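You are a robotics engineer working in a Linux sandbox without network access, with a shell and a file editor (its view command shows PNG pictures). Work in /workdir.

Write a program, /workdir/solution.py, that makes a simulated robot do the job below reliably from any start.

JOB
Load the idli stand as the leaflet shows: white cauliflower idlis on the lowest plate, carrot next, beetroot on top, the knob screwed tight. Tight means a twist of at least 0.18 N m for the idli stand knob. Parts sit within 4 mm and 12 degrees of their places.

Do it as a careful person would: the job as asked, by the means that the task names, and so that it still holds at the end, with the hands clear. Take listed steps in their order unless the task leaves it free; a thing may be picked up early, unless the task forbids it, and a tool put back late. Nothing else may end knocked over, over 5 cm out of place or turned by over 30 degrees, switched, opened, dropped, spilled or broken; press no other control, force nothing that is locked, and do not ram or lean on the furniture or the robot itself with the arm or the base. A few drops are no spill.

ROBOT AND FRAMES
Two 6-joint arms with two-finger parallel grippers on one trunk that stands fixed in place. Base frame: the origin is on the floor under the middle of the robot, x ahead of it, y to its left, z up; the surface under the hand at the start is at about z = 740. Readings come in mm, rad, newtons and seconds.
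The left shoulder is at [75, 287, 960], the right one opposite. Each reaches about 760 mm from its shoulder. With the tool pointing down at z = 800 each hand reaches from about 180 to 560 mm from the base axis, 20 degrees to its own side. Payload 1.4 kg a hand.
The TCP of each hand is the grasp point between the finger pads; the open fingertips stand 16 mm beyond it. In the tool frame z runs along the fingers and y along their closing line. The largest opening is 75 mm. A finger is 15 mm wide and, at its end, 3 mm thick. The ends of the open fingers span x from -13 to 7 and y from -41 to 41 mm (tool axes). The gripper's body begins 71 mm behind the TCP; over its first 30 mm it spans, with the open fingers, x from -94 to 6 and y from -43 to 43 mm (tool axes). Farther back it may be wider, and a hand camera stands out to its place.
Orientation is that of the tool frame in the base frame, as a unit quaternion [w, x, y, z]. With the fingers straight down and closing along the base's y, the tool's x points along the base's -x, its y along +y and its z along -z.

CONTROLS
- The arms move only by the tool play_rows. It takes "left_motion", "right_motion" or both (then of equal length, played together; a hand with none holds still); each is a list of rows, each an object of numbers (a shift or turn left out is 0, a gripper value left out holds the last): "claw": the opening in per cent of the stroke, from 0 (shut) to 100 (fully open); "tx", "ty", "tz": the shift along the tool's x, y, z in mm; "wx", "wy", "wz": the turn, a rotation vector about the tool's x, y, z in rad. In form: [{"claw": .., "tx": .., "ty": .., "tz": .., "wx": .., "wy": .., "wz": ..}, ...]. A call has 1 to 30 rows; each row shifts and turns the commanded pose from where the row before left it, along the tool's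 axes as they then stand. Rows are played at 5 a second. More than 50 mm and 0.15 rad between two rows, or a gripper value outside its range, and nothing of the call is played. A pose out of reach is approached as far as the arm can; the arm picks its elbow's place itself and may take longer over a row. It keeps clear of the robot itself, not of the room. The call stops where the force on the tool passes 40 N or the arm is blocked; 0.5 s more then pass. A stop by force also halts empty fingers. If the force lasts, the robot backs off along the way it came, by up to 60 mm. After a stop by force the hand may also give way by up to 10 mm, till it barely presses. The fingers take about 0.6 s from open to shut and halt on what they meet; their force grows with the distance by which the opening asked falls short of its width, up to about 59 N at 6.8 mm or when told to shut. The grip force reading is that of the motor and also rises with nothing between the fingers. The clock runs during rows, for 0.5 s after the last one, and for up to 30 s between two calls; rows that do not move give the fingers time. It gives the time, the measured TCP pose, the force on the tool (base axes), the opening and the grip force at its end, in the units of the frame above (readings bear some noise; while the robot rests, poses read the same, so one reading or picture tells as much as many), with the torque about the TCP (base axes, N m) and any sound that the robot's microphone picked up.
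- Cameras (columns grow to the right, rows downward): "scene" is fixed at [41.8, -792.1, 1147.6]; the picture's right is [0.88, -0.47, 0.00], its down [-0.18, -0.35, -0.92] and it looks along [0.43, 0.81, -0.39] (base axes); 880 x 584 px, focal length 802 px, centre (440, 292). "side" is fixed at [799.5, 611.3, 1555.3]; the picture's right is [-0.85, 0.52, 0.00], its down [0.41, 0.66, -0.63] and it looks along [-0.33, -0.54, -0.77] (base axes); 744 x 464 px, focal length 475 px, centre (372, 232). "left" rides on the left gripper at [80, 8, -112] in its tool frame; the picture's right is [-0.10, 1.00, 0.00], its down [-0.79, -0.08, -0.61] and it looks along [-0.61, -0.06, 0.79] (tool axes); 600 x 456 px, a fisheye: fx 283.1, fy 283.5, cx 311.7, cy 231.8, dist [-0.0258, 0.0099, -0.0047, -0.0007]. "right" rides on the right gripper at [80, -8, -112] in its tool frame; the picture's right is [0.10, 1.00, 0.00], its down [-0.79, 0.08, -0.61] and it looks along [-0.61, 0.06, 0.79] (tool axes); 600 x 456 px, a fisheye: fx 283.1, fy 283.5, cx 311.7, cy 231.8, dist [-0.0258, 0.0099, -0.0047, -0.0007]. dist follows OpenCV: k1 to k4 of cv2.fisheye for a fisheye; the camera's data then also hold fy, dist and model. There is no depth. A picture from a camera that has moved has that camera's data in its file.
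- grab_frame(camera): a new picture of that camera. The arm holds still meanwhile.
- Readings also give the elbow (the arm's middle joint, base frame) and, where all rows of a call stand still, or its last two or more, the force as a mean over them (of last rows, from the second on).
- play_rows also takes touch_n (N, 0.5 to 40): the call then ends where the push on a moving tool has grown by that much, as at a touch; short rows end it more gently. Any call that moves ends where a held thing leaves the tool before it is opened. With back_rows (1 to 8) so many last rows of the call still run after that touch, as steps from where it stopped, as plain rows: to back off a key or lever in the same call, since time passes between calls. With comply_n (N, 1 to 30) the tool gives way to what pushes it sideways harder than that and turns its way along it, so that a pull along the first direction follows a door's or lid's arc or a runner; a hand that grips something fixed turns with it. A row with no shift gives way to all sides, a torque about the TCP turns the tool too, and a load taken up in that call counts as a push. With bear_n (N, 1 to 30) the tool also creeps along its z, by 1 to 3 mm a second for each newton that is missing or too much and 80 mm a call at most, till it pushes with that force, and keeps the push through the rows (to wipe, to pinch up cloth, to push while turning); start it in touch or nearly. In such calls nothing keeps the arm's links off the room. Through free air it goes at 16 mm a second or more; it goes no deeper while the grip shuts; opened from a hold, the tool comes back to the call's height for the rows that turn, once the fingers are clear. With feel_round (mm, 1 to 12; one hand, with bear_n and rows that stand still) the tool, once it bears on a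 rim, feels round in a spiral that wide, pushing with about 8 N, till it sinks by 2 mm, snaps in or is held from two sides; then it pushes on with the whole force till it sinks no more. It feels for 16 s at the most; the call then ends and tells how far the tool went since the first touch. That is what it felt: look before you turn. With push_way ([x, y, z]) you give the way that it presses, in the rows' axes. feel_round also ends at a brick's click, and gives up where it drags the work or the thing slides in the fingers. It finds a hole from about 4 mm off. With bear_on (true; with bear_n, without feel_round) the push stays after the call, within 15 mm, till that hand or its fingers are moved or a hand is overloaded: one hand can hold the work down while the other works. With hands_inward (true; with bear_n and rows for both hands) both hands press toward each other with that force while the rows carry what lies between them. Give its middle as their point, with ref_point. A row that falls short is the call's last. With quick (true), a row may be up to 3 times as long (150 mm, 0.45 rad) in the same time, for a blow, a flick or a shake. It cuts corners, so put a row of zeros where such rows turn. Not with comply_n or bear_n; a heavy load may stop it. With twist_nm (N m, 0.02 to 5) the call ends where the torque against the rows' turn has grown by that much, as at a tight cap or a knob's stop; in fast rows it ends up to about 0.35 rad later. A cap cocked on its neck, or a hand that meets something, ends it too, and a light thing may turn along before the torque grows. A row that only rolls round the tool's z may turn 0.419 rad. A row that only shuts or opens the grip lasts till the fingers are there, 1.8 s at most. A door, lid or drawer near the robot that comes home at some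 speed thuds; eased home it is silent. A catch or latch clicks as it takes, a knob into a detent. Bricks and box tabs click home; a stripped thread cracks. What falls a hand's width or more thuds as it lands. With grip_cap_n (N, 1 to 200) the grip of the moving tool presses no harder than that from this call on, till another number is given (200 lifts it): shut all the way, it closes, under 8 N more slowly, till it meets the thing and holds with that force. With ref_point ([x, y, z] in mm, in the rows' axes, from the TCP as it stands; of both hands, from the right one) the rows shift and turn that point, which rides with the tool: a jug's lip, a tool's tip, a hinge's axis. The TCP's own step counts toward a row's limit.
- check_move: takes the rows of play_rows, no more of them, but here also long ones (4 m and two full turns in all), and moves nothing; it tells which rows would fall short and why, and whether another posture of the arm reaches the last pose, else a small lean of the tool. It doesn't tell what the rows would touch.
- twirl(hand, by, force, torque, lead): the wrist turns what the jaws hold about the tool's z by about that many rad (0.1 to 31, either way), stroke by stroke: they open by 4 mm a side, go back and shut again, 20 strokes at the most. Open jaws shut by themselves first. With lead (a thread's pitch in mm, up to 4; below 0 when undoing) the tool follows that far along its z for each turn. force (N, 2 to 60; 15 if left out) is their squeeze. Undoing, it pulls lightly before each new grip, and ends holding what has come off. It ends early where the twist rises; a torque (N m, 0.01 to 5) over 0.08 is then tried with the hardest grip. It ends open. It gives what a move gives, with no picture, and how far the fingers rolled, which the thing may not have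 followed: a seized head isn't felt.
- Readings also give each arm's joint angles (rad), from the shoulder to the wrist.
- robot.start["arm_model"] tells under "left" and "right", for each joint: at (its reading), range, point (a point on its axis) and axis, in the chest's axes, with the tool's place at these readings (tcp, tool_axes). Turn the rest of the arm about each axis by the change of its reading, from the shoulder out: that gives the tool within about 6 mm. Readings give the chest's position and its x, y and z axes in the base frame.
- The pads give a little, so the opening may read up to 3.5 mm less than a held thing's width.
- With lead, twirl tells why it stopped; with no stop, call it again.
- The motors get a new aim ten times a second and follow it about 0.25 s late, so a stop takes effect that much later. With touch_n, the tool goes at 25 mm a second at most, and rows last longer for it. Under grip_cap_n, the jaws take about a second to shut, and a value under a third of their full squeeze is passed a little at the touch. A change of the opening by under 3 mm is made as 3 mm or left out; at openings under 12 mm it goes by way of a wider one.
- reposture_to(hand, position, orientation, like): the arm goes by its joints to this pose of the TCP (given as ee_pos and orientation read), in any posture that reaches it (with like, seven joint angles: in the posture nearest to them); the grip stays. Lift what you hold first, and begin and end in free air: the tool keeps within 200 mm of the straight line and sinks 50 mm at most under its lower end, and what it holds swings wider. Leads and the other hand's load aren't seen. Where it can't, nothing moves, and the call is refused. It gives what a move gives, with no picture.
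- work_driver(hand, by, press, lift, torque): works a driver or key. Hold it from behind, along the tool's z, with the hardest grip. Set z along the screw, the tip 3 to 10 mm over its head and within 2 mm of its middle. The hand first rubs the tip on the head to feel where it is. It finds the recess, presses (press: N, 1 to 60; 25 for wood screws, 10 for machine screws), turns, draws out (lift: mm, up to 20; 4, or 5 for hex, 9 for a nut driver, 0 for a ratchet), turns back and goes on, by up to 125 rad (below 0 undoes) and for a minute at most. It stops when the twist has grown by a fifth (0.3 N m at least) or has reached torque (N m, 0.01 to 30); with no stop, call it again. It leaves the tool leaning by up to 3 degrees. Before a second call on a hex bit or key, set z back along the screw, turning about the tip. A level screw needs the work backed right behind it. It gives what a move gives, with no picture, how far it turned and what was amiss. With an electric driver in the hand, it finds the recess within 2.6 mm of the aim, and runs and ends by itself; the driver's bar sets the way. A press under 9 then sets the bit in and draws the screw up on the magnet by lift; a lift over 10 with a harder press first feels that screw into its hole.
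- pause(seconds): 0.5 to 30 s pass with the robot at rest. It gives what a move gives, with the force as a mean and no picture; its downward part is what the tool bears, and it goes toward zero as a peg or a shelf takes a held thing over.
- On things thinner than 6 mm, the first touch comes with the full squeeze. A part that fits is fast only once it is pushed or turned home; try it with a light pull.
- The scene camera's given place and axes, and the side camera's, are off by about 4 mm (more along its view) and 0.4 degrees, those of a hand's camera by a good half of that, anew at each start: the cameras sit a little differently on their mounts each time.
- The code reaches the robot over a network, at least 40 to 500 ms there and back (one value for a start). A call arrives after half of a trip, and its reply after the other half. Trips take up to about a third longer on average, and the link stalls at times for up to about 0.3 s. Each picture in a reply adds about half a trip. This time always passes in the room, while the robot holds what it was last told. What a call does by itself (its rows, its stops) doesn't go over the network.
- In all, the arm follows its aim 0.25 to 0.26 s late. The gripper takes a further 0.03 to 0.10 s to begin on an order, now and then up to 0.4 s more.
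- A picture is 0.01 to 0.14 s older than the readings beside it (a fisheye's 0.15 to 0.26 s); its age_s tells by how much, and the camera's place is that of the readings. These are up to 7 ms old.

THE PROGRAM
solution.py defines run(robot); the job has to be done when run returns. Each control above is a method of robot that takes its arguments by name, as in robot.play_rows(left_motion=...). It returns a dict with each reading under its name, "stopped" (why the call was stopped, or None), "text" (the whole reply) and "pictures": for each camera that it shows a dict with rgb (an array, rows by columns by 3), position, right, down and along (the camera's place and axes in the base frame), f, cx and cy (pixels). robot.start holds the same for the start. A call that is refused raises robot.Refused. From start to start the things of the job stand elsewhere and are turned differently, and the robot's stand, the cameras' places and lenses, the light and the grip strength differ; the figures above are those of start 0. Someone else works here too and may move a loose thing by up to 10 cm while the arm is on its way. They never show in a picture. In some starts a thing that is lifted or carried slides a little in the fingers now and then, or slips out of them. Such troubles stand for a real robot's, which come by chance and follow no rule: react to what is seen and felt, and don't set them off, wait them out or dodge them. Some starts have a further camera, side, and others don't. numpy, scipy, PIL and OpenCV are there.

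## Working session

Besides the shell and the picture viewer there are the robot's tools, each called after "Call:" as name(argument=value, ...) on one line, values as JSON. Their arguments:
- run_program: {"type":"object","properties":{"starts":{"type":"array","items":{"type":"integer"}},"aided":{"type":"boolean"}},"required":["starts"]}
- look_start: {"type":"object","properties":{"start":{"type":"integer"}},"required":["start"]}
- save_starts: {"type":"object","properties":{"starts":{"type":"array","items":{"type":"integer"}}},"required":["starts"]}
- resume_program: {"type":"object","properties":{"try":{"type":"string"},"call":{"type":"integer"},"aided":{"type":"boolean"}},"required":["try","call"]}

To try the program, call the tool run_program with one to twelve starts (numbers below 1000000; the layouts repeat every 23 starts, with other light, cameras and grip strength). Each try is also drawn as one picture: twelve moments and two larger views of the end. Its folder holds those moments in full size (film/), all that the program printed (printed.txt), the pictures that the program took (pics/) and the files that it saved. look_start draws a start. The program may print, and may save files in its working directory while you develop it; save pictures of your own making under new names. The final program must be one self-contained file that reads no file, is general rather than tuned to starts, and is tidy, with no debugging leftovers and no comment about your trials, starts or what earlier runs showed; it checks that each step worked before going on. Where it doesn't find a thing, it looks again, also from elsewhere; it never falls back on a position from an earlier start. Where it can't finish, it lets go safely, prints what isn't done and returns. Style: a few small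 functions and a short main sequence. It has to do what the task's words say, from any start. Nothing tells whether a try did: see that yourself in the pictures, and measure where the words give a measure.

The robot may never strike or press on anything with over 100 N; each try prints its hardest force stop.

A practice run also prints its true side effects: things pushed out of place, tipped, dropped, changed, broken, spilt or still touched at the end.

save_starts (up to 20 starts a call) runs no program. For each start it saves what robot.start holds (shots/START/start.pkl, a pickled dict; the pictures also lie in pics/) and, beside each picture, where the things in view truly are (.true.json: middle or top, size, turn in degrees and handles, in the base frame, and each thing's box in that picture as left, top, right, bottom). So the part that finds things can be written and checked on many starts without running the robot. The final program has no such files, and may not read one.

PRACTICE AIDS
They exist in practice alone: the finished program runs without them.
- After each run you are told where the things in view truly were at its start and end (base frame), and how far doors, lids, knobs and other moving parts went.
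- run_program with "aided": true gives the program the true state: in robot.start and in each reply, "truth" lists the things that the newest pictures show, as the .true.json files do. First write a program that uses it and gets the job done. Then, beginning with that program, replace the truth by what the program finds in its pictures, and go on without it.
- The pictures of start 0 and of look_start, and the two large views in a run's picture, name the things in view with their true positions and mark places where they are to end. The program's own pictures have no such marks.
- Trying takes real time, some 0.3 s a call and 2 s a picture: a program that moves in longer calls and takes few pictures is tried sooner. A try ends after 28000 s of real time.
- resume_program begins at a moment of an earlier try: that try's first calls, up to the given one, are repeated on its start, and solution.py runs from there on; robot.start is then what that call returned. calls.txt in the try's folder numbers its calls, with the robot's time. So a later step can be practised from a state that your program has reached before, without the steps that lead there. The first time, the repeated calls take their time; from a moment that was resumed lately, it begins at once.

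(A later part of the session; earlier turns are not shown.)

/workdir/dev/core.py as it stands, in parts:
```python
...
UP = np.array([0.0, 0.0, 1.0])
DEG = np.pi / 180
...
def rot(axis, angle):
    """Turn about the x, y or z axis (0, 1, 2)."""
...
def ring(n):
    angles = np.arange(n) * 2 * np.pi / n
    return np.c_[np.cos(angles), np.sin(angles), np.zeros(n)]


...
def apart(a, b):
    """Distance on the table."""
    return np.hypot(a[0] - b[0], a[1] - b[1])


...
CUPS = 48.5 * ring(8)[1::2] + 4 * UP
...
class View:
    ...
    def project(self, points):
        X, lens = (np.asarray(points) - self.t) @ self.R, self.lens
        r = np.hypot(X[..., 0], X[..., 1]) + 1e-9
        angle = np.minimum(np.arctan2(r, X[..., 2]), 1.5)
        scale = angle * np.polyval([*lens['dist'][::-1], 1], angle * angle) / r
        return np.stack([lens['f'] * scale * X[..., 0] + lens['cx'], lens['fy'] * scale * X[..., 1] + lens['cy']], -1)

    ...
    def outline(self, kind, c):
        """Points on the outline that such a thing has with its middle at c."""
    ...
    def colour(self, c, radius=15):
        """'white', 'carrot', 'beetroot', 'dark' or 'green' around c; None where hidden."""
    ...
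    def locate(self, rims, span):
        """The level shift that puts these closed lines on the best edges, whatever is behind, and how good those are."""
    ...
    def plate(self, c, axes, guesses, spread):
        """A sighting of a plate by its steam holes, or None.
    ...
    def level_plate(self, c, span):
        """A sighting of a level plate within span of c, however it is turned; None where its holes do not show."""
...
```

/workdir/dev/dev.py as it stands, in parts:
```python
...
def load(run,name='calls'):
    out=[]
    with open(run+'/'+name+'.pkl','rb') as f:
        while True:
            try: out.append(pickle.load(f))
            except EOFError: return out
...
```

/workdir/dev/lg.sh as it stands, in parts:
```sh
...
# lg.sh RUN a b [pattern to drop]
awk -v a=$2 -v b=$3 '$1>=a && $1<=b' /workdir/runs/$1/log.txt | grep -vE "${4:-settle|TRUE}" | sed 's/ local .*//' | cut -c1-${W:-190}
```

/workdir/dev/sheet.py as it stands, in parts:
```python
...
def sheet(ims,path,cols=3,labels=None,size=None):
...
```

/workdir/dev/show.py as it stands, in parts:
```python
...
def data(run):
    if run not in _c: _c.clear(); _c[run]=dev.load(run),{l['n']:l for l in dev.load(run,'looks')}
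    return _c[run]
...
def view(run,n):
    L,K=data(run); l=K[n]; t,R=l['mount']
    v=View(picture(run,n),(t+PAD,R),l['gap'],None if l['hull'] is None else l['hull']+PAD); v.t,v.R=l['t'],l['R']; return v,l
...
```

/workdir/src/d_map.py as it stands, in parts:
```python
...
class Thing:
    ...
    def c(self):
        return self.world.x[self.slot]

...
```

```bash
cd /workdir && cat runs/017_start48/printed.txt; a=$(grep -m1 -n "DONE 2 left" runs/017_start48/log.txt | cut -d: -f1); tail -n +$a runs/017_start48/log.txt | grep -vE "settle|TRUE|travel|missing" | sed 's/ local .*//' | cut -c1-160 | head -90
```

```text
foot: the fingers did not close squarely on the foot
plate: the plate slipped out of the fingers
knob: the knob slipped out of the fingers
knob: the knob does not show where it was
knob: the fingers did not close squarely on the knob
knob: the fingers did not close squarely on the knob
knob: there is no knob to be seen
knob: the knob does not show where it was
knob: there is no knob to be seen
knob: the knob does not show where it was
knob: there is no knob to be seen
knob: the knob does not show where it was
Stopped: the step "knob" did not work. Not done: knob, tightening
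 496 DONE 2 left; t 932.70
 496  grip knob [ 299.  -396.   764.3] [right [110.   0. 110.   0.] 0] 3.94
 499   look 129 right [ 300.  -394.2  817.8] k 2
 502  gripped knob 31.80 [-0.6  0.6 -0.1]
 502 STOPPED stopped in row 5 (right hand): the held thing left the tool; the commanded pose is now the measured one
 502 TEXT play_rows [stopped in row 5 (right hand): the held thing left the tool; the commanded pose is now the measured one]
 504 TROUBLE knob the knob slipped out of the fingers
 508   look 130 right [ 299.7 -397.   862.1]  1
 510   look 131 right [ 299.5 -379.5  889.9] K 2
 512   look 132 right [ 284.6 -395.5  899.2] k 2
 514   look 133 right [ 327.4 -340.5  889. ] k 2
 516   look 134 right [ 379.8 -300.8  969.1] Pk 2
 516  grip knob [ 335.4 -368.5  764.8] [right [110.   0. 110.   0.] 0] 3.92
 519   look 135 right [ 334.1 -367.5  818.2]  2
 519 TROUBLE knob the knob does not show where it was
 523   look 136 right [ 333.3 -368.7  866.5] k 2
 525   look 137 right [ 329.1 -338.   888.8] k 2
 527   look 138 right [ 299.1 -380.8  889. ] k 2
 529   look 139 right [ 380.7 -301.1  967.7] Pk 2
 529  grip knob [ 335.7 -368.3  764.6] [right [ 70.   0. 110.   0.] 0] 4.87
 532   look 140 right [ 332.2 -372.   816.2] k 2
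 536  gripped knob 18.20 [ 0.7 -1.2  0.3]
 536 TROUBLE knob the fingers did not close squarely on the knob
 540   look 141 right [ 337.7 -367.9  812.2] k 2
 542   look 142 right [ 330.2 -337.   888. ] k 2
 544   look 143 right [ 299.8 -379.5  889. ] k 2
 546   look 144 right [ 382.2 -302.   970. ] k 2
 548   look 145 right [ 399.2 -482.9  902.1]  2
 550   look 146 right [ 399.3 -248.9  947.8]  2
 552   look 147 right [ 492.7 -331.6  928.3]  2
 554   look 148 right [ 479.6 -450.3  900. ]  2
 556   look 149 right [ 518.3 -299.6  900.8]  2
 558   look 150 right [ 530.7 -399.8  896.3]  2
 560   look 151 right [ 260.8 -160.1  960.3]  2
 562   look 152 right [ 551.7 -250.4  938.5]  2
 564   look 153 right [ 348.2 -122.5  963.1] P 2
 564  grip knob [ 336.5 -368.4  764. ] [right [120.   0. 110.   0.] 0] 10.92
 567   look 154 right [ 338.8 -371.4  817.2] k 2
 569  gripped knob 18.70 [-0.2  0.8 -0.5]
 569 TROUBLE knob the fingers did not close squarely on the knob
 573   look 155 right [ 336.1 -365.6  812. ]  2
 575   look 156 right [ 330.1 -339.9  888.7] k 2
 577   look 157 right [ 301.  -379.6  888.6] k 2
 579   look 158 right [ 383.3 -300.3  971. ] k 2
 581   look 159 right [ 398.  -479.   900.5] k 2
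 583   look 160 right [ 400.2 -251.8  946.5]  2
 585   look 161 right [ 489.2 -330.7  928. ]  2
 587   look 162 right [ 478.8 -450.1  899.6]  2
 589    pruned knob [ 335.8 -369.4  763.7] 6 True
 589   look 163 right [ 519.3 -300.4  900.1] S 2
 591   look 164 right [ 529.8 -399.4  897.4]  2
 593   look 165 right [ 259.5 -162.7  958.2]  2
 595   look 166 right [ 549.3 -252.7  938.5]  2
 597   look 167 right [ 350.5 -121.3  964.7] P 2
 599   look 168 right [ 470.6 -110.5  963.5]  2
 601   look 169 right [350.  -38.8 969.1] p 2
 603   look 170 right [ 503.2 -115.9  959. ] p 2
 607   look 171 left [298.4 378.4 887.4]  2
 609   look 172 left [329.6 340.1 889.5]  2
 611   look 173 left [398.7 480.3 900. ]  2
 613   look 174 left [376.1 298.9 970.4] p 2
 615   look 175 left [478.8 450.9 900.3]  2
 617   look 176 left [396.  248.8 949.8]  2
 619   look 177 left [490.5 330.3 930.1]  2
 621   look 178 left [531.7 400.1 900. ]  2
 623   look 179 left [257.6 160.2 961.5]  2
 625   look 180 left [520.  302.1 899.8]  2
 627   look 181 left [349.1 118.8 965.3]  2
 629   look 182 left [550.4 248.8 939.2]  2
 631   look 183 left [470.8 108.3 967.2]  2
 633   look 184 left [347.   38.8 970.7] p 2
 635   look 185 left [521.5 109.  961.6] s 2
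 635 TROUBLE knob there is no knob to be seen
 637   look 186 left [521.4 107.  953.9] s 2
 639   look 187 left [469.2 108.1 964.4] P 2
 641   look 188 left [547.2 248.9 939.9]  2
 643   look 189 left [348.1 119.9 964.3]  2
 645   look 190 left [348.9  40.7 969. ] p 2
 647   look 191 left [397.  248.6 949.9]  2
 649   look 192 left [519.1 299.9 898. ]  2
 651   look 193 left [489.2 329.4 929.5]  2
 653   look 194 left [378.7 298.4 969.9]  2
 655   look 195 left [258.1 160.3 961.1]  2
 657   look 196 left [529.8 398.5 900.1]  2
 659   look 197 left [327.9 340.7 889.9]  2
 661   look 198 left [478.5 451.8 899.2]  2
 663   look 199 left [300.  380.4 888.8]  2
 665   look 200 left [397.5 479.9 898.5]  2
 669   look 201 right [ 298.4 -379.4  888.2]  2
 671    pruned spacer [ 329.7 -380.9  755.2] 3 True
```

```bash
cd /workdir && cat tmp/crop.py; python3 dev/show.py 017_start48 498 509 511 515 518 522 531 539 566 572 588 670
```

```text
import sys; sys.path.insert(0,'/workdir/dev')
from show import *
def crop(r,n,c,size=60):
    v,l=view('/workdir/runs/'+r,n); u=v.project(np.array(c,float))
    M=np.float32([[2.5,0,150-2.5*u[0]],[0,2.5,150-2.5*u[1]]]); return cv2.warpAffine(v.lens['rgb'],M,(300,300),flags=cv2.INTER_CUBIC)
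if __name__=='__main__':
    ims=[];lab=[]
    for r,ns,c in [('015_start12',(149,151,153,155,157),(344,-61,756)),('015_start12',(171,174,176,178,180),(429,-143,751)),('015_start16',(143,145,147,149,152),(271,77,756)),('015_start16',(155,157,159,161,163),(347,74,751)),('015_start19',(146,149,151,153,155),(581,-250,756)),('015_start19',(163,165,167,169,171),(323,-81,751))]:
        for n in ns: ims.append(crop(r,n-1,c)); lab.append(f"{r[-2:]}:{n-1}")
    sheet(ims,'/workdir/tmp/a.png',5,lab,(260,260))
```

View /workdir/tmp/a.png

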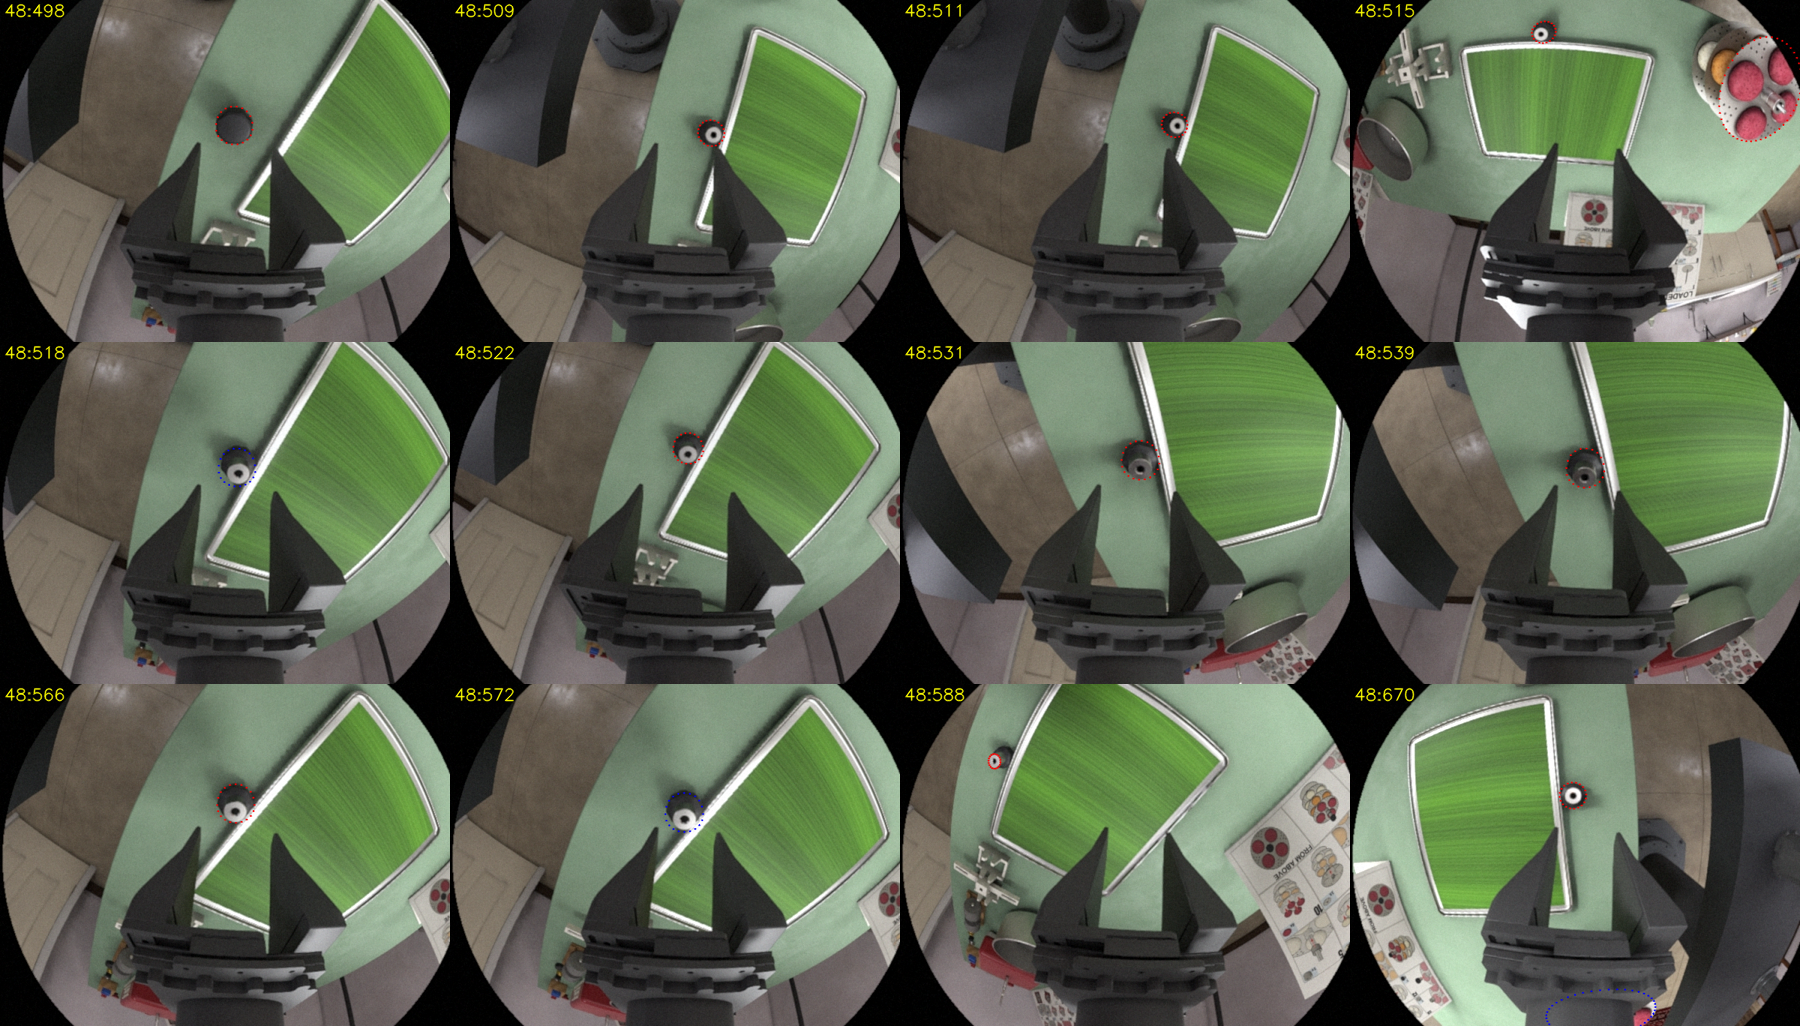

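```bash
cd /workdir && cat > tmp/c48.py <<'E'
import sys; sys.path.insert(0,'/workdir/tmp')
from crop import *
ims=[];lab=[]
for n in (509,511,513,515,518,522,524,526,531,539,541,543,545,547,566,572,574,580,588,670,672):
    v,l=view('/workdir/runs/017_start48',n); c=np.array([336,-368.5,760.])
    u=v.project(c); k=4
    M=np.float32([[k,0,130-k*u[0]],[0,k,130-k*u[1]]]); m=cv2.warpAffine(v.lens['rgb'],M,(260,260),flags=cv2.INTER_CUBIC)
    for P,col in ((v.outline('knob',np.r_[c[:2],747]),(255,0,0)),(np.r_[c[:2],772]+9.6*ring(24),(0,0,255)),(np.r_[c[:2],772]+3.2*ring(10),(0,0,255))):
        for p in (v.project(P)-u)*k+130: cv2.circle(m,tuple(np.int32(p*16)),14,col,-1,cv2.LINE_AA,4)
    ims.append(m); lab.append(str(n))
sheet(ims,'/workdir/tmp/a.png',7,lab,(260,260))
E
python3 tmp/c48.py; grep -nE " grip (knob|fallen)|set down|site" runs/017_start48/log.txt | cut -c1-170; cat dev/lay.py
```

```text
55:  51 site [328. -72. 740.] [[458.48 400] [351.86 395]]
56:  51  grip knob [ 296.9 -114.8  764.7] [right [120.   0. 120.   0.] 0] 3.10
66:  64  set down knob [-1.7 -0.1 -1.1] [ 0.1  0.3 -0. ]
77:  79 site [328. -72. 740.] [[458.48 405] [351.86 395]]
86:  90  set down foot [-1.4  0.4 -1. ] [ 0.1  0.2 -0.1]
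454: 470  set down spacer [-2.3 -0.1  0.2] [ 0.   0.7 -0.2]
480: 496  grip knob [ 299.  -396.   764.3] [right [110.   0. 110.   0.] 0] 3.94
502: 516  grip knob [ 335.4 -368.5  764.8] [right [110.   0. 110.   0.] 0] 3.92
517: 529  grip knob [ 335.7 -368.3  764.6] [right [ 70.   0. 110.   0.] 0] 4.87
563: 564  grip knob [ 336.5 -368.4  764. ] [right [120.   0. 110.   0.] 0] 10.92
720: 673  grip knob [ 336.6 -369.7  764.9] [right [110.   0. 110.   0.] 0] 3.93
876: 780  grip knob [ 336.7 -370.   764.9] [right [110.   0. 110.   0.] 0] 3.93
1031: 887  grip knob [ 337.  -369.3  764.9] [right [110.   0. 110.   0.] 0] 3.93
"""Lays the knob and two spacers on their sides, to try the recovery (starts 900-999 only)."""
import os,types,dev,numpy as np
def lay(arms,G):
    try: n=int(os.getcwd().split('start')[-1])
    except ValueError: return
    if not 900<=n<1000: return
    g=types.SimpleNamespace(**G); world=arms[0].world; rng=np.random.default_rng(n); spots=[]; DEG,UP=g.DEG,g.UP
    for t in world.loose('knob')+world.loose('spacer')[:3]:
        try:
            grip=g.choose_grip(arms,t,[[t.c+55*UP]],(-45,-48))
            if not grip: continue
            arm=grip.arm; c=t.c.copy(); g.hover(arms,t,grip); g.take(t,grip); done=False
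            for lean in (38,30,20):
                for h in rng.permutation(g.HEADINGS):
                    R=g.tool(h,lean*DEG); p=np.r_[c[:2],759 if t.kind=='knob' else 755]
                    if np.isfinite(g.awkwardness(arm,[p,p+55*UP],R,g.hand_balls(45),g.obstacles(arm))):
                        g.travel(arm,p+55*UP,R); arm.line(p+10*UP,R); arm.line(p,R); g.let_go(arm); done=True
                        dev.log('LAID',t.kind,p,h/DEG,lean-grip.lean/DEG); break
                if done: break
            if not done: g.let_go(arm)
            spots.append(c); b=world.add('knob',np.r_[c[:2],765]); b.sightings=3; b.fake=True
        except g.Trouble as e:
            dev.log('TROUBLE',e); g.free_hands(arms)
    world.things=[t for t in world.things if not hasattr(t,'fake')]
    dev.log('SABOTAGED',spots); dev.truth()
```

View /workdir/tmp/a.png

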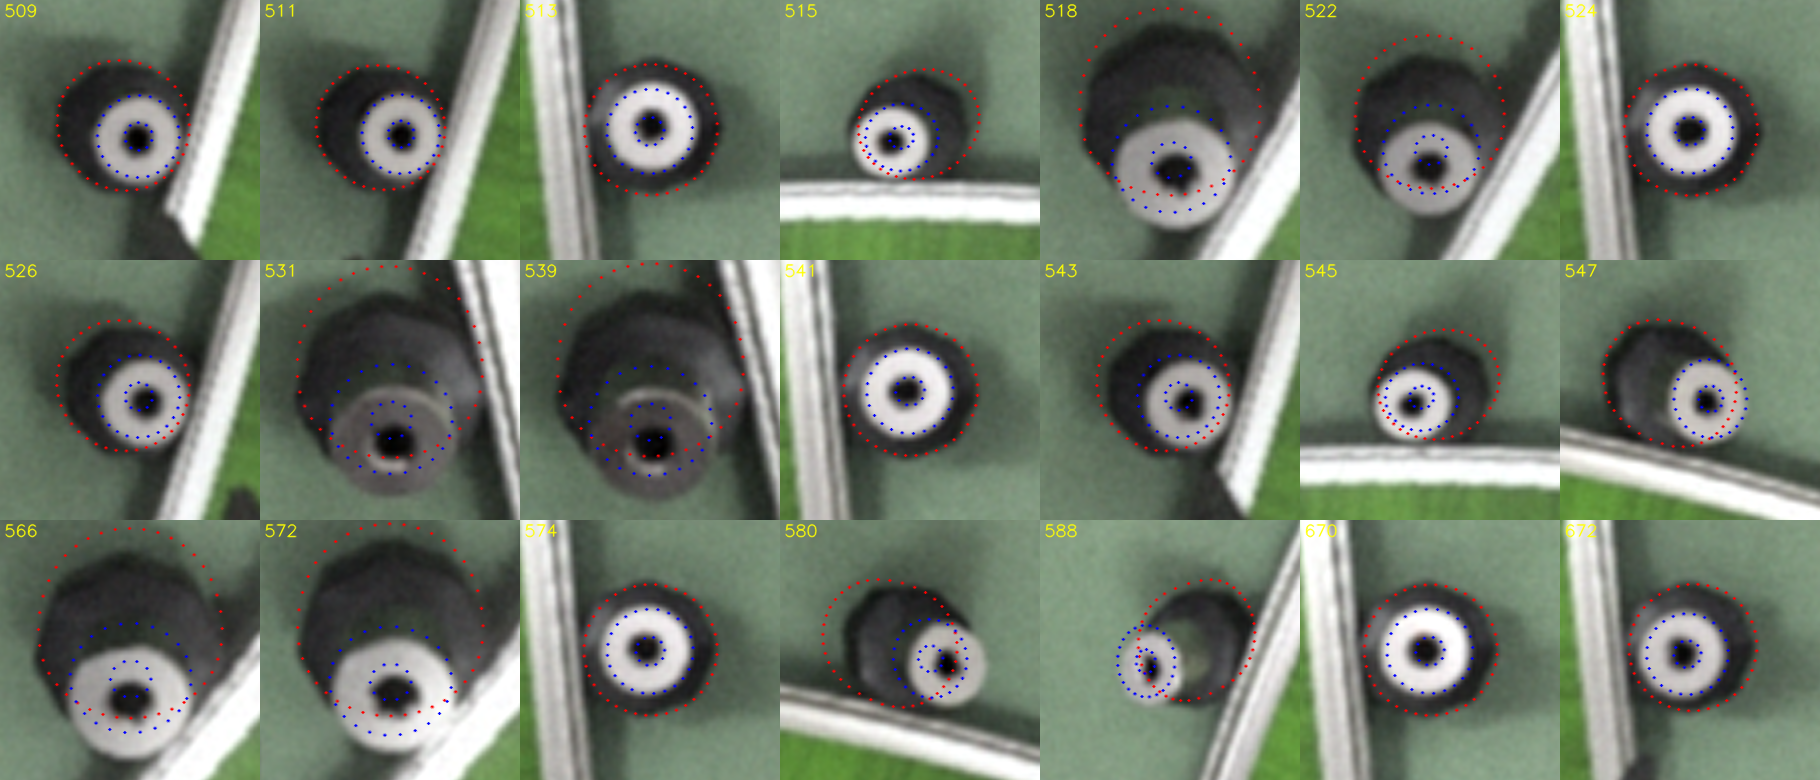

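```bash
cd /workdir && cat runs/017_start56/printed.txt; a=$(grep -m1 -n "DONE 18 left" runs/017_start56/log.txt | cut -d: -f1); tail -n +$a runs/017_start56/log.txt | grep -vE "missing" | sed 's/ local .*//' | cut -c1-420 | head -70; grep -h "in cup" runs/017_*/log.txt | awk '{gsub(/[\[\]]/," "); d=sqrt($4*$4+$5*$5); print int(d)}' | sort -n | uniq -c
```

```text
foot: the fingers did not close squarely on the foot
white: the fingers did not close squarely on the idli
white: there is no white to be seen
white: there is no white to be seen
white: there is no white to be seen
white: there is no white to be seen
white: there is no white to be seen
white: there is no white to be seen
white: there is no white to be seen
white: there is no white to be seen
white: there is no white to be seen
Stopped: the step "white" did not work. Not done: white, spacer, plate, carrot, carrot, carrot, carrot, spacer, plate, beetroot, beetroot, beetroot, beetroot, spacer, knob, tightening
 172 DONE 18 left; t 277.30
 172  grip white [ 491.5 -219.   757.2] [right [260.   0. 330.   0.] 0] 6.43
 173   travel right [ 491.5 -219.   814.3] margin 25 height 0 ends [24.88 33.95]
 175   look 49 right [ 488.  -216.9  816.6] siiiiiiss 18
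 176    settle [-3.6 -0.8 -1.9] [-0.2  0.8  0. ]
 177    settle [3.5 0.6 1.4] [ 0.  -0.8 -0.2]
 178    settle [0.6 0.2 1.2] [-0.  -0.1 -0.2]
 179  gripped white 49.40 [0.6 0.2 1.2]
 181   look 50 right [ 492.1 -218.7  811.3] iiisiss 17
 181   travel right [298.2  52.6 821.6] margin 8 height 965 ends [23.33 7.74]
 183   look 51 right [295.9  51.2 819.9] sps 17
 184    settle [-0.6 -0.2  1.8] [-0.2 -0.  -0.2]
 185    settle [ 0.1  0.7 -0.1] [0.2 0.  0.3]
 189   look 52 right [299.6  54.2 838.3] pss 17
 189  in cup [-0.5 -0.2  0. ] 0.79 True white
 189 DONE 17 left; t 307.40
 189  grip white [ 473.2 -368.2  757.3] [right [220. -20. 210.   0.] 0] 8.79
 190   travel right [ 473.2 -368.2  814.4] margin 25 height 965 ends [23.49 32.05]
 192   look 53 right [ 474.6 -366.1  818.4] iiiiiiiss 17
 193    settle [-1.3 -0.2 -1.1] [-0.1  0.5 -0. ]
 194  gripped white 49.70 [-0.8 -0.5 -1.8]
 196   look 54 right [ 472.9 -367.7  811.7] iiissi 16
 196   travel right [394.3  61.  819. ] margin 25 height 850 ends [26.31 0.52]
 198   look 55 right [394.5  61.6 818.8] ipi 16
 199    settle [ 1.1 -0.4  1.8] [-0.3 -0.1  0.1]
 203   look 56 right [395.8  60.4 838.7] ippi 16
 203  in cup [ 1.8 -0.2  0. ] 0.58 True white
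 203 DONE 16 left; t 333.60
 203  grip white [ 427.1 -135.6  757.5] [left [140. -40. 120.   0.] 0] 7.60
 203   travel right [ 280. -420.  980.] margin 25 height 0 ends [2.13 101.27]
 206   travel left [ 427.1 -135.6  814.6] margin 25 height 900 ends [98.72 31.09]
 208   look 57 left [ 424.4 -136.   812. ] iisis 16
 209    settle [-0.9  0.9 -0.2] [ 0.1  0.  -0.1]
 210  gripped white 49.40 [ 0.1 -0.3 -0.2]
 212   look 58 left [ 425.5 -133.8  807.5] sis 15
 212   travel left [340.5 104.8 820.5] margin 8 height 965 ends [24.03 7.10]
 214   look 59 left [339.8 106.7 819.5]  15
 215   look 60 left [339.8 106.7 819.5]  15
 215   travel left [350. 120. 965.] margin 8 height 0 ends [7.96 51.97]
 217   look 61 left [350.3 120.9 964.9] ipki 15
 217   travel left [340.5 104.8 820.5] margin 8 height 0 ends [52.62 7.12]
 219   look 62 left [337.5 107.  817.6] p 15
 220    settle [-3.5  1.1 -0.4] [ 0.2  0.6 -0.4]
 221    settle [-0.1  0.2  1. ] [ 0.  -0.3 -0.3]
 225   look 63 left [339.4 106.2 838.9] p 15
 225  in cup [ 2.1 -2.5  0. ] 0.70 True white
 227    settle [-1.4  0.4  1.2] [-0.1 -0.1 -0.1]
 228  gripped white 58.10 [-0.7  0.1 -0.1]
 228 TROUBLE white the fingers did not close squarely on the idli
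 228 TRUE [[stand [358.  59. 825.] -130 0] [space [ 341. -113.  748.] -3 0] [plate [359.  59. 780.] 51 0] [cauli [354. 107. 784.] -130 2] [cauli [311.  54. 784.] 68 2] [cauli [408.  63. 784.] -85 2] [cauli [363.  10. 784.] 170 2] [space [ 293. -148.  748.] 91 0] [plate [574. 263. 754.] -55 0] [carro [ 429. -208.  757.] 150 0] [carro [ 410. -356.  757.] -165 0] [carro [ 493. -291.  757.] 94 0] [carro [ 585. -151.  757
 232    pruned white [342.2 102.4 784.7] -1 True
 232   look 64 left [343.5 104.9 835.1] P 15
 232   travel left [350. 120. 965.] margin 25 height 965 ends [25.08 63.18]
 234   look 65 left [350.6 121.  964.1] ikip 15
 234   travel left [350.  40. 970.] margin 25 height 0 ends [63.34 49.15]
 236   look 66 left [349.2  40.3 969.3] sppipssiiiii 15
 236   travel left [260. 160. 960.] margin 25 height 0 ends [48.36 53.77]
 238   look 67 left [257.9 159.6 959.2] pskps 15
 238   travel left [470. 110. 965.] margin 25 height 0 ends [51.71 111.03]
 240   look 68 left [469.4 111.6 963.6] pkpiiiiiiii 15
 240   travel left [400. 250. 950.] margin 25 height 0 ends [110.27 171.74]
 242   look 69 left [399.5 250.3 946.4] ppkp 15
 242   travel left [504.9 114.6 960. ] margin 25 height 0 ends [171.68 128.74]
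 244   look 70 left [505.8 114.1 961.1] spspkisiii 15
 244   travel left [380. 300. 970.] margin 25 height 0 ends [129.78 159.13]
 246   look 71 left [377.6 297.9 967.9] pppsiiiiii 15
 246   travel left [330. 340. 890.] margin 25 height 0 ends [158.22 101.75]
 248   look 72 left [329.2 339.4 887.8] ppk 15
 248   travel left [550. 250. 940.] margin 25 height 0 ends [101.32 160.46]
 250   look 73 left [549.5 250.7 937.9] pki 15
     70 0
     55 1
     10 2
      5 3
```

```bash
cd /workdir && cat tmp/cuperr.py; for r in runs/016_* runs/017_*; do grep -HE -A3 "in cup" $r/log.txt | grep -vE "settle|look|travel|DONE| grip " | awk '/in cup/{s=$0; gsub(/[\[\]]/," "); d=sqrt($5*$5+$6*$6); if(d>2.3) print s; p=(d>2.3)} /gripped/{if(p)print}' ; done | cut -c1-120
```

```text
import sys; sys.path.insert(0,'/workdir/tmp')
from ba import *
L=dev.load('/workdir/runs/'+sys.argv[1]); prev=None
for n,e in enumerate(L):
    tr=e['r'].get('truth'); tr=tr['things'] if isinstance(tr,dict) else tr
    if not tr: continue
    P=[t for t in tr if 'plate' in t['name'] and t['centre'][2]>770 and t['tilt']<3]; out=[]
    for t in tr:
        if 'small' in t['name'] and P:
            p=min(P,key=lambda p:abs(p['centre'][2]+4-t['centre'][2])); cups=np.array(p['centre'])+CUPS@rot(2,p['yaw']*DEG).T
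            d=cups-t['centre']; d=d[np.linalg.norm(d,axis=1).argmin()]
            if np.linalg.norm(d)<12: out.append((round(np.linalg.norm(d),1),round(min(t['tilt'],180-t['tilt']))))
    s=(' '.join(f'{a}/{b}' for a,b in out),[np.r_[p['centre'][:2],p['yaw']].round().tolist() for p in P[:1]])
    if out and s!=prev and int(sys.argv[2])<=n<=int(sys.argv[3]): print(n,e['name'],*s)
    prev=s
runs/016_start16/log.txt: 214  in cup [-0.6  3.2  0. ] 0.71 True white
runs/016_start16/log.txt: 231  in cup [-1.2  2.7  0. ] 0.70 True white
runs/016_start4/log.txt: 208  in cup [ 0.7 -2.7  0. ] 0.75 True white
runs/016_start43/log.txt: 400  in cup [ 2.2 -2.1  0. ] 0.81 True beetroot
runs/016_start907/log.txt: 395  in cup [-2.7 -2.5  0. ] 0.82 True white
runs/016_start907/log.txt- 398  gripped white 48.00 [-0.6 -1.6 -0.7]
runs/016_start907/log.txt: 408  in cup [-1.3 -2.7  0. ] 0.83 True white
runs/017_start47/log.txt: 441  in cup [1.8 2.6 0. ] 0.88 False beetroot
runs/017_start47/log.txt: 460  in cup [-0.3 -2.4  0. ] 0.89 True beetroot
runs/017_start52/log.txt: 297  in cup [ 2.2 -1.2  0. ] 0.78 True carrot
runs/017_start52/log.txt: 330  in cup [-0.1  3.3  0. ] 0.76 True carrot
runs/017_start52/log.txt- 334  gripped carrot 51.00 [-0.2  0.2  1. ]
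runs/017_start54/log.txt: 270  in cup [ 0.3 -3.8  0. ] 0.71 True white
runs/017_start54/log.txt- 273  gripped white 51.70 [ 1.  -1.3 -0.4]
runs/017_start54/log.txt: 287  in cup [-0.1 -2.3  0. ] 0.76 True white
runs/017_start56/log.txt: 225  in cup [ 2.1 -2.5  0. ] 0.70 True white
runs/017_start56/log.txt- 228  gripped white 58.10 [-0.7  0.1 -0.1]
runs/017_start58/log.txt: 328  in cup [-2.2 -0.9  0. ] 0.54 True white
runs/017_start59/log.txt: 185  in cup [-3.4 -1.9  0. ] 0.75 True white
```

```bash
cd /workdir && python3 tmp/cuperr.py 017_start56 215 232; echo; python3 tmp/cuperr.py 016_start907 385 412; echo;  python3 tmp/cuperr.py 017_start54 262 290; echo; python3 tmp/cuperr.py 017_start59 178 200; echo; python3 tmp/cuperr.py 016_start16 205 235; echo; python3 tmp/cuperr.py 017_start52 322 345; for r in runs/017_*; do python3 tmp/cuperr.py $(basename $r) 0 9999 | tail -1; done; python3 dev/show.py 017_start56 213 218 224 231
```

```text
219 play_rows 3.2/0 0.3/2 1.2/3 1.2/2 [[358.0, 59.0, 53.0]]
220 play_rows 4.4/1 0.3/2 1.2/2 1.2/2 [[358.0, 59.0, 53.0]]
222 play_rows 0.8/2 0.3/2 1.2/2 1.2/2 [[358.0, 59.0, 53.0]]
226 play_rows 0.8/2 0.3/2 1.8/2 1.2/2 [[359.0, 59.0, 53.0]]
227 play_rows 0.2/2 0.2/2 1.3/2 1.3/2 [[359.0, 59.0, 51.0]]
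228 play_rows 0.2/3 0.2/3 1.3/3 1.3/2 [[359.0, 59.0, 51.0]]
229 play_rows 0.8/1 0.8/3 0.8/3 1.7/4 [[358.0, 58.0, 51.0]]
230 play_rows 0.9/1 0.9/2 1.3/2 1.3/3 [[358.0, 58.0, 52.0]]

385 play_rows 5.4/1 2.4/4 3.2/5 0.9/1 [[324.0, 9.0, -128.0]]
386 play_rows 6.3/2 2.3/5 2.6/5 0.7/1 [[324.0, 9.0, -130.0]]
389 play_rows 5.4/2 2.3/5 2.6/5 0.7/1 [[324.0, 9.0, -130.0]]
391 play_rows 6.3/2 2.3/5 2.6/5 0.7/1 [[324.0, 9.0, -130.0]]
393 play_rows 3.4/6 1.3/1 0.2/2 0.9/1 [[327.0, 11.0, -128.0]]
396 play_rows 3.4/6 1.3/1 0.2/1 0.9/1 [[327.0, 11.0, -128.0]]
397 play_rows 8.6/16 1.3/2 0.2/2 0.9/1 [[327.0, 11.0, -128.0]]
398 play_rows 1.3/2 0.2/2 0.9/1 [[327.0, 11.0, -128.0]]
402 play_rows 7.7/16 1.3/2 0.2/2 0.9/1 [[327.0, 11.0, -128.0]]
403 play_rows 6.2/15 1.3/2 0.2/2 0.9/1 [[327.0, 11.0, -128.0]]
404 play_rows 6.2/15 1.3/1 0.2/1 0.9/1 [[327.0, 11.0, -128.0]]
405 play_rows 3.3/6 1.3/1 0.2/2 0.9/1 [[327.0, 11.0, -128.0]]

263 play_rows 2.1/1 1.0/3 0.4/3 0.7/3 [[327.0, 72.0, -130.0]]
264 play_rows 3.7/1 0.7/2 1.3/2 0.7/3 [[327.0, 72.0, -130.0]]
265 play_rows 2.0/0 0.7/2 1.3/2 0.7/3 [[327.0, 72.0, -130.0]]
267 play_rows 0.4/2 0.7/2 1.3/3 0.7/3 [[327.0, 72.0, -130.0]]
271 play_rows 1.4/3 2.3/2 2.0/3 2.4/2 [[328.0, 71.0, -130.0]]
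272 play_rows 3.5/8 1.2/3 0.7/4 2.1/4 [[328.0, 72.0, -132.0]]
273 play_rows 1.7/2 0.5/2 0.7/2 [[328.0, 72.0, -131.0]]
282 play_rows 5.0/8 1.7/2 0.5/3 1.2/3 [[328.0, 72.0, -131.0]]
283 play_rows 5.0/7 1.7/2 0.5/3 0.7/3 [[328.0, 72.0, -131.0]]
284 play_rows 1.7/3 1.7/2 0.5/2 0.7/3 [[328.0, 72.0, -131.0]]

180 play_rows 2.2/1 1.1/3 [[323.0, -29.0, 51.0]]
182 play_rows 3.9/6 0.5/3 [[324.0, -29.0, 44.0]]
183 play_rows 3.4/6 1.1/3 [[324.0, -29.0, 45.0]]
186 play_rows 3.2/6 1.5/3 [[324.0, -29.0, 45.0]]
193 play_rows 2.8/6 1.3/3 [[324.0, -29.0, 47.0]]
194 play_rows 1.7/3 [[324.0, -29.0, 47.0]]
198 play_rows 3.9/6 1.7/3 [[324.0, -29.0, 47.0]]
199 play_rows 3.1/6 1.7/3 [[324.0, -29.0, 47.0]]
200 play_rows 2.6/6 1.7/3 [[324.0, -29.0, 47.0]]


322 play_rows 1.6/2 0.7/3 0.8/2 0.8/2 4.5/0 1.0/3 0.7/3 1.4/2 [[317.0, 30.0, -132.0]]
323 play_rows 1.6/2 0.7/3 0.8/2 0.8/2 3.6/0 1.0/3 1.4/3 1.2/2 [[317.0, 30.0, -132.0]]
324 play_rows 1.6/2 0.7/3 0.8/2 0.7/2 3.6/0 1.0/3 1.4/3 0.7/2 [[317.0, 30.0, -132.0]]
325 play_rows 1.6/2 0.7/3 0.8/2 0.7/2 3.6/0 1.0/3 0.7/3 0.4/2 [[317.0, 30.0, -132.0]]
327 play_rows 1.6/2 0.7/3 0.8/2 0.8/2 1.7/4 1.0/3 1.4/3 1.4/2 [[317.0, 30.0, -132.0]]
328 play_rows 1.6/2 0.7/3 0.8/2 0.8/2 2.7/4 0.7/3 0.4/3 1.4/2 [[317.0, 30.0, -132.0]]
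333 play_rows 1.6/2 0.7/3 0.8/2 0.7/2 1.8/3 1.2/3 1.1/3 1.3/2 [[317.0, 30.0, -132.0]]
334 play_rows 1.6/2 0.7/3 0.8/2 0.8/2 0.8/2 1.1/3 1.3/2 [[317.0, 30.0, -132.0]]
338 play_rows 1.6/2 0.7/3 0.8/2 0.8/2 4.2/3 0.8/2 1.1/3 1.3/2 [[317.0, 30.0, -132.0]]
340 play_rows 1.6/2 0.7/3 0.8/2 0.8/2 0.2/3 0.8/2 1.1/3 1.1/2 [[317.0, 30.0, -132.0]]
763 play_rows 0.5/1 1.5/2 0.7/1 1.7/1 0.8/1 0.8/2 0.2/2 1.0/3 0.7/0 [[324.0, 86.0, -49.0]]
786 play_rows 1.1/2 0.2/1 0.2/2 0.9/1 0.5/1 1.4/2 0.6/2 0.6/2 1.1/2 [[310.0, 74.0, -142.0]]
685 play_rows 0.5/3 0.9/2 0.6/2 0.9/1 0.8/2 0.8/3 1.7/2 1.3/3 0.5/1 [[313.0, 22.0, -171.0]]
499 play_rows 1.3/1 1.0/3 0.2/2 0.8/2 0.8/2 1.2/5 0.6/3 0.7/0 0.5/3 [[328.0, -22.0, -129.0]]
455 play_rows 1.5/1 0.5/2 1.7/3 0.5/1 1.4/3 0.7/1 2.9/4 0.5/3 1.4/4 [[325.0, -69.0, 131.0]]
689 play_rows 0.6/1 0.9/2 1.0/0 0.6/1 1.3/3 0.9/1 0.1/2 0.1/2 0.1/3 [[289.0, -28.0, -152.0]]
698 play_rows 1.4/2 1.0/2 0.6/2 1.4/2 0.8/2 1.2/2 1.3/3 1.6/2 1.0/3 [[305.0, 27.0, -145.0]]
746 play_rows 1.8/2 0.7/2 0.4/2 1.3/3 0.3/1 0.3/2 0.8/1 0.3/2 0.7/2 [[320.0, 72.0, -159.0]]
728 play_rows 1.0/1 0.3/1 0.3/3 0.3/2 1.2/3 0.7/2 0.3/2 0.3/1 0.3/1 [[332.0, 12.0, -59.0]]
230 play_rows 0.9/1 0.9/2 1.3/2 1.3/3 [[358.0, 58.0, 52.0]]
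863 play_rows 0.7/2 0.5/1 0.5/1 0.7/0 1.3/2 0.4/2 1.6/3 1.6/2 0.5/3 [[324.0, -89.0, -61.0]]
703 play_rows 1.5/1 0.9/2 0.3/1 1.7/2 1.3/2 0.9/2 0.8/3 0.3/3 0.9/2 [[319.0, -30.0, 10.0]]
```

View /workdir/tmp/a.png

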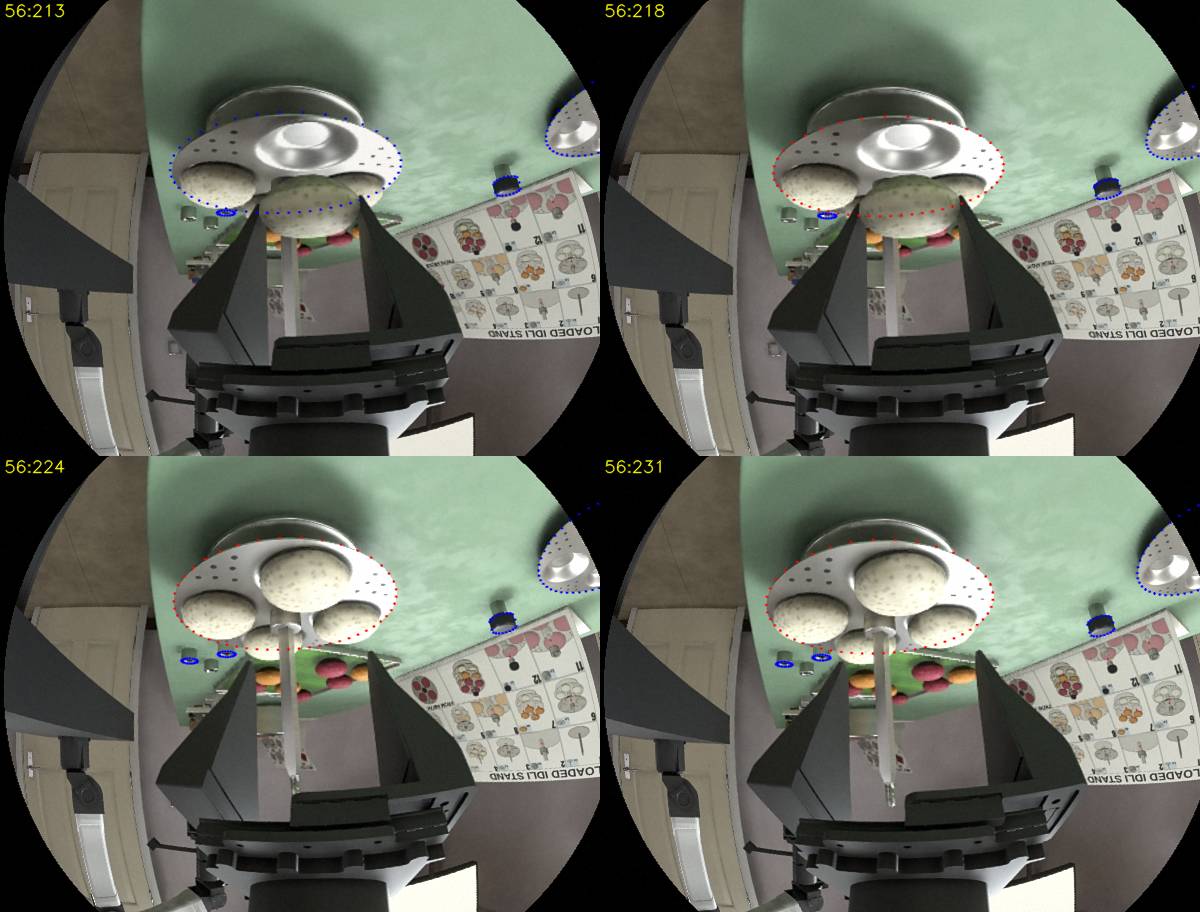

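```bash
cd /workdir && cat > tmp/t_cup3.py <<'E'
import sys,glob; sys.path.insert(0,'/workdir/dev')
from show import *
np.set_printoptions(precision=1,suppress=True,linewidth=200)
rows=[]
for run in sys.argv[1:]:
    L,K=data(run)
    for n,l in K.items():
        tr=L[n]['r'].get('truth'); tr=tr['things'] if isinstance(tr,dict) else tr
        if not tr or l['stand'] is None or l['stand'][2]<770 or l['t'][2]<1000 or apart(l['t'],l['stand'])>130: continue
        if l['hull'] is not None and np.ptp(l['hull'][:,0])>60: continue
        P=[t for t in tr if 'plate' in t['name'] and abs(t['centre'][2]-l['stand'][2])<6 and t['tilt']<3]
        if not P or any('plate' in t['name'] and t['centre'][2]>l['stand'][2]+10 for t in tr): continue
        p=P[0]; cups=np.array(p['centre'])+CUPS@rot(2,p['yaw']*DEG).T
        v,_=view(run,n); plate=v.level_plate(l['stand'],3)
        for t in tr:
            if 'small' not in t['name']: continue
            d=t['centre']-cups; k=np.linalg.norm(d,axis=1).argmin(); d=d[k]
            if np.linalg.norm(d)>12: continue
            cs=plate.c+CUPS@plate.axes.T if plate else l['stand']+CUPS@rot(2,l['yaw']).T
            c=min(cs,key=partial(apart,cups[k]))
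            shift,score=v.locate([v.outline('idli',c)],12)
            rows.append((np.degrees(np.arctan2(apart(c,v.t),v.t[2]-c[2])),bool(plate),score,apart(shift,d),np.linalg.norm(shift),np.linalg.norm(d),l['stand'][2],v.colour(c+shift+8*UP) is not None and v.colour(c+shift+8*UP)[:3] in t['name'].replace('cauli','whi'),n,int(run.split('start')[1])))
import pickle; pickle.dump(np.array(rows),open('tmp/cup3_%s.pkl'%sys.argv[1].split('/')[-1][:3],'wb'))
E
(python3 tmp/t_cup3.py /workdir/runs/017_* & python3 tmp/t_cup3.py /workdir/runs/016_*; wait); python3 - <<'E'
import pickle,numpy as np
np.set_printoptions(precision=2,suppress=True,linewidth=200)
r=np.r_[pickle.load(open('/workdir/tmp/cup3_017.pkl','rb')),pickle.load(open('/workdir/tmp/cup3_016.pkl','rb'))]
for z in (780,824,868):
  for a,b in((0,10),(10,20),(20,35)):
    s=r[(r[:,0]>=a)&(r[:,0]<b)&(abs(r[:,6]-z)<9)]
    if len(s): print(z,a,b,len(s),'plate',s[:,1].mean().round(2),'score',np.percentile(s[:,2],[1,10,50]),'err',np.percentile(s[:,3],[50,90,99,100]),'colour',s[:,7].mean().round(2))
print(r[(r[:,3]>2.5)&(r[:,0]<25)][:40])
E
```

```text
780 0 10 149 plate 0.99 score [0.48 0.6  0.67] err [0.79 1.42 2.04 2.26] colour 1.0
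780 10 20 169 plate 0.93 score [0.   0.51 0.62] err [ 1.15  3.48 18.52 18.52] colour 0.37
780 20 35 45 plate 0.4 score [0.  0.  0.6] err [ 1.57 17.3  17.3  17.3 ] colour 0.76
824 0 10 120 plate 1.0 score [0.87 0.91 0.91] err [0.72 1.27 1.53 1.58] colour 1.0
824 10 20 141 plate 1.0 score [0.72 0.74 0.82] err [1.13 2.27 4.31 6.76] colour 0.21
824 20 35 48 plate 1.0 score [0.84 0.9  0.91] err [0.74 1.13 1.63 1.88] colour 1.0
868 0 10 12 plate 1.0 score [0.91 0.91 0.91] err [0.59 0.85 1.05 1.07] colour 1.0
868 10 20 325 plate 1.0 score [0.81 0.9  0.91] err [0.63 1.07 1.41 2.38] colour 0.92
868 20 35 608 plate 1.0 score [0.6  0.64 0.9 ] err [0.88 1.85 2.7  3.25] colour 0.75
[[ 17.09   1.     0.77   2.56   0.85   1.85 823.32   0.   366.    46.  ]
 [ 16.37   1.     0.73   3.98   2.49   1.81 823.68   0.   371.    47.  ]
 [ 12.7    1.     0.54   5.32   3.83   1.52 779.15   0.   219.    48.  ]
 [ 13.65   1.     0.57   5.28   3.83   1.52 779.11   0.   221.    48.  ]
 [ 14.68   1.     0.72   6.76   7.42   0.73 823.47   0.   341.    48.  ]
 [ 15.64   1.     0.75   4.38   5.01   0.73 823.48   0.   343.    48.  ]
 [ 17.08   1.     0.73   3.14   2.55   0.77 823.49   0.   347.    49.  ]
 [ 18.05   1.     0.72   2.77   2.32   0.77 823.49   0.   349.    49.  ]
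 [ 17.9    1.     0.86   3.15   2.78   0.77 823.5    0.   357.    49.  ]
 [ 17.1    1.     0.75   4.2    3.83   1.09 823.02   0.   355.    52.  ]
 [ 16.1    1.     0.61   2.65   2.55   0.54 779.4    1.   313.    54.  ]
 [ 16.09   1.     0.68   3.48   2.77   1.03 779.19   1.   254.    55.  ]
 [ 10.8    0.     0.    18.52  17.96   0.87 780.05   0.   239.    56.  ]
 [ 24.31   0.     0.    17.3   17.96   0.87 780.05   0.   239.    56.  ]
 [ 10.21   0.     0.    18.52  17.96   0.87 779.99   0.   351.    56.  ]
 [ 23.9    0.     0.    17.3   17.96   0.87 779.99   0.   351.    56.  ]
 [ 20.24   0.     0.47   5.56   6.61   1.25 779.99   1.   351.    56.  ]
 [ 10.91   0.     0.    18.52  17.96   0.87 780.01   0.   359.    56.  ]
 [ 24.53   0.     0.    17.3   17.96   0.87 780.01   0.   359.    56.  ]
 [ 10.51   0.     0.    18.52  17.96   0.87 780.     0.   475.    56.  ]
 [ 24.05   0.     0.    17.3   17.96   0.87 780.     0.   475.    56.  ]
 [ 10.64   0.     0.    18.52  17.96   0.87 779.99   0.   481.    56.  ]
 [ 24.28   0.     0.    17.3   17.96   0.87 779.99   0.   481.    56.  ]
 [ 10.51   0.     0.    18.52  17.96   0.87 780.02   0.   599.    56.  ]
 [ 24.28   0.     0.    17.3   17.96   0.87 780.02   0.   599.    56.  ]
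 [ 20.78   0.     0.48   5.56   6.67   1.25 780.02   1.   599.    56.  ]
 [ 10.97   0.     0.    18.52  17.96   0.87 780.01   0.   605.    56.  ]
 [ 24.61   0.     0.    17.3   17.96   0.87 780.01   0.   605.    56.  ]
 [ 10.32   0.     0.    18.52  17.96   0.87 780.05   0.   723.    56.  ]
 [ 23.99   0.     0.    17.3   17.96   0.87 780.05   0.   723.    56.  ]
 [ 10.65   0.     0.    18.52  17.96   0.87 780.05   0.   729.    56.  ]
 [ 24.31   0.     0.    17.3   17.96   0.87 780.05   0.   729.    56.  ]
 [ 15.65   1.     0.52  10.93  11.04   0.39 779.42   0.   339.    58.  ]
 [ 13.82   1.     0.49   3.89   4.52   0.72 779.42   0.   339.    58.  ]
 [ 17.82   1.     0.75   3.76   3.42   0.39 823.69   0.   501.    58.  ]
 [ 17.81   1.     0.74   3.46   2.98   1.7  823.51   0.   328.    28.  ]
 [ 18.52   1.     0.87   2.71   2.35   1.7  823.57   0.   338.    28.  ]
 [ 14.46   1.     0.47  14.34  15.69   1.51 779.19   0.   296.    38.  ]
 [ 14.93   1.     0.54   2.57   1.76   1.51 779.22   1.   306.    38.  ]
 [ 10.87   1.     0.61   2.89   2.94   0.6  779.3    0.   220.     4.  ]]
```

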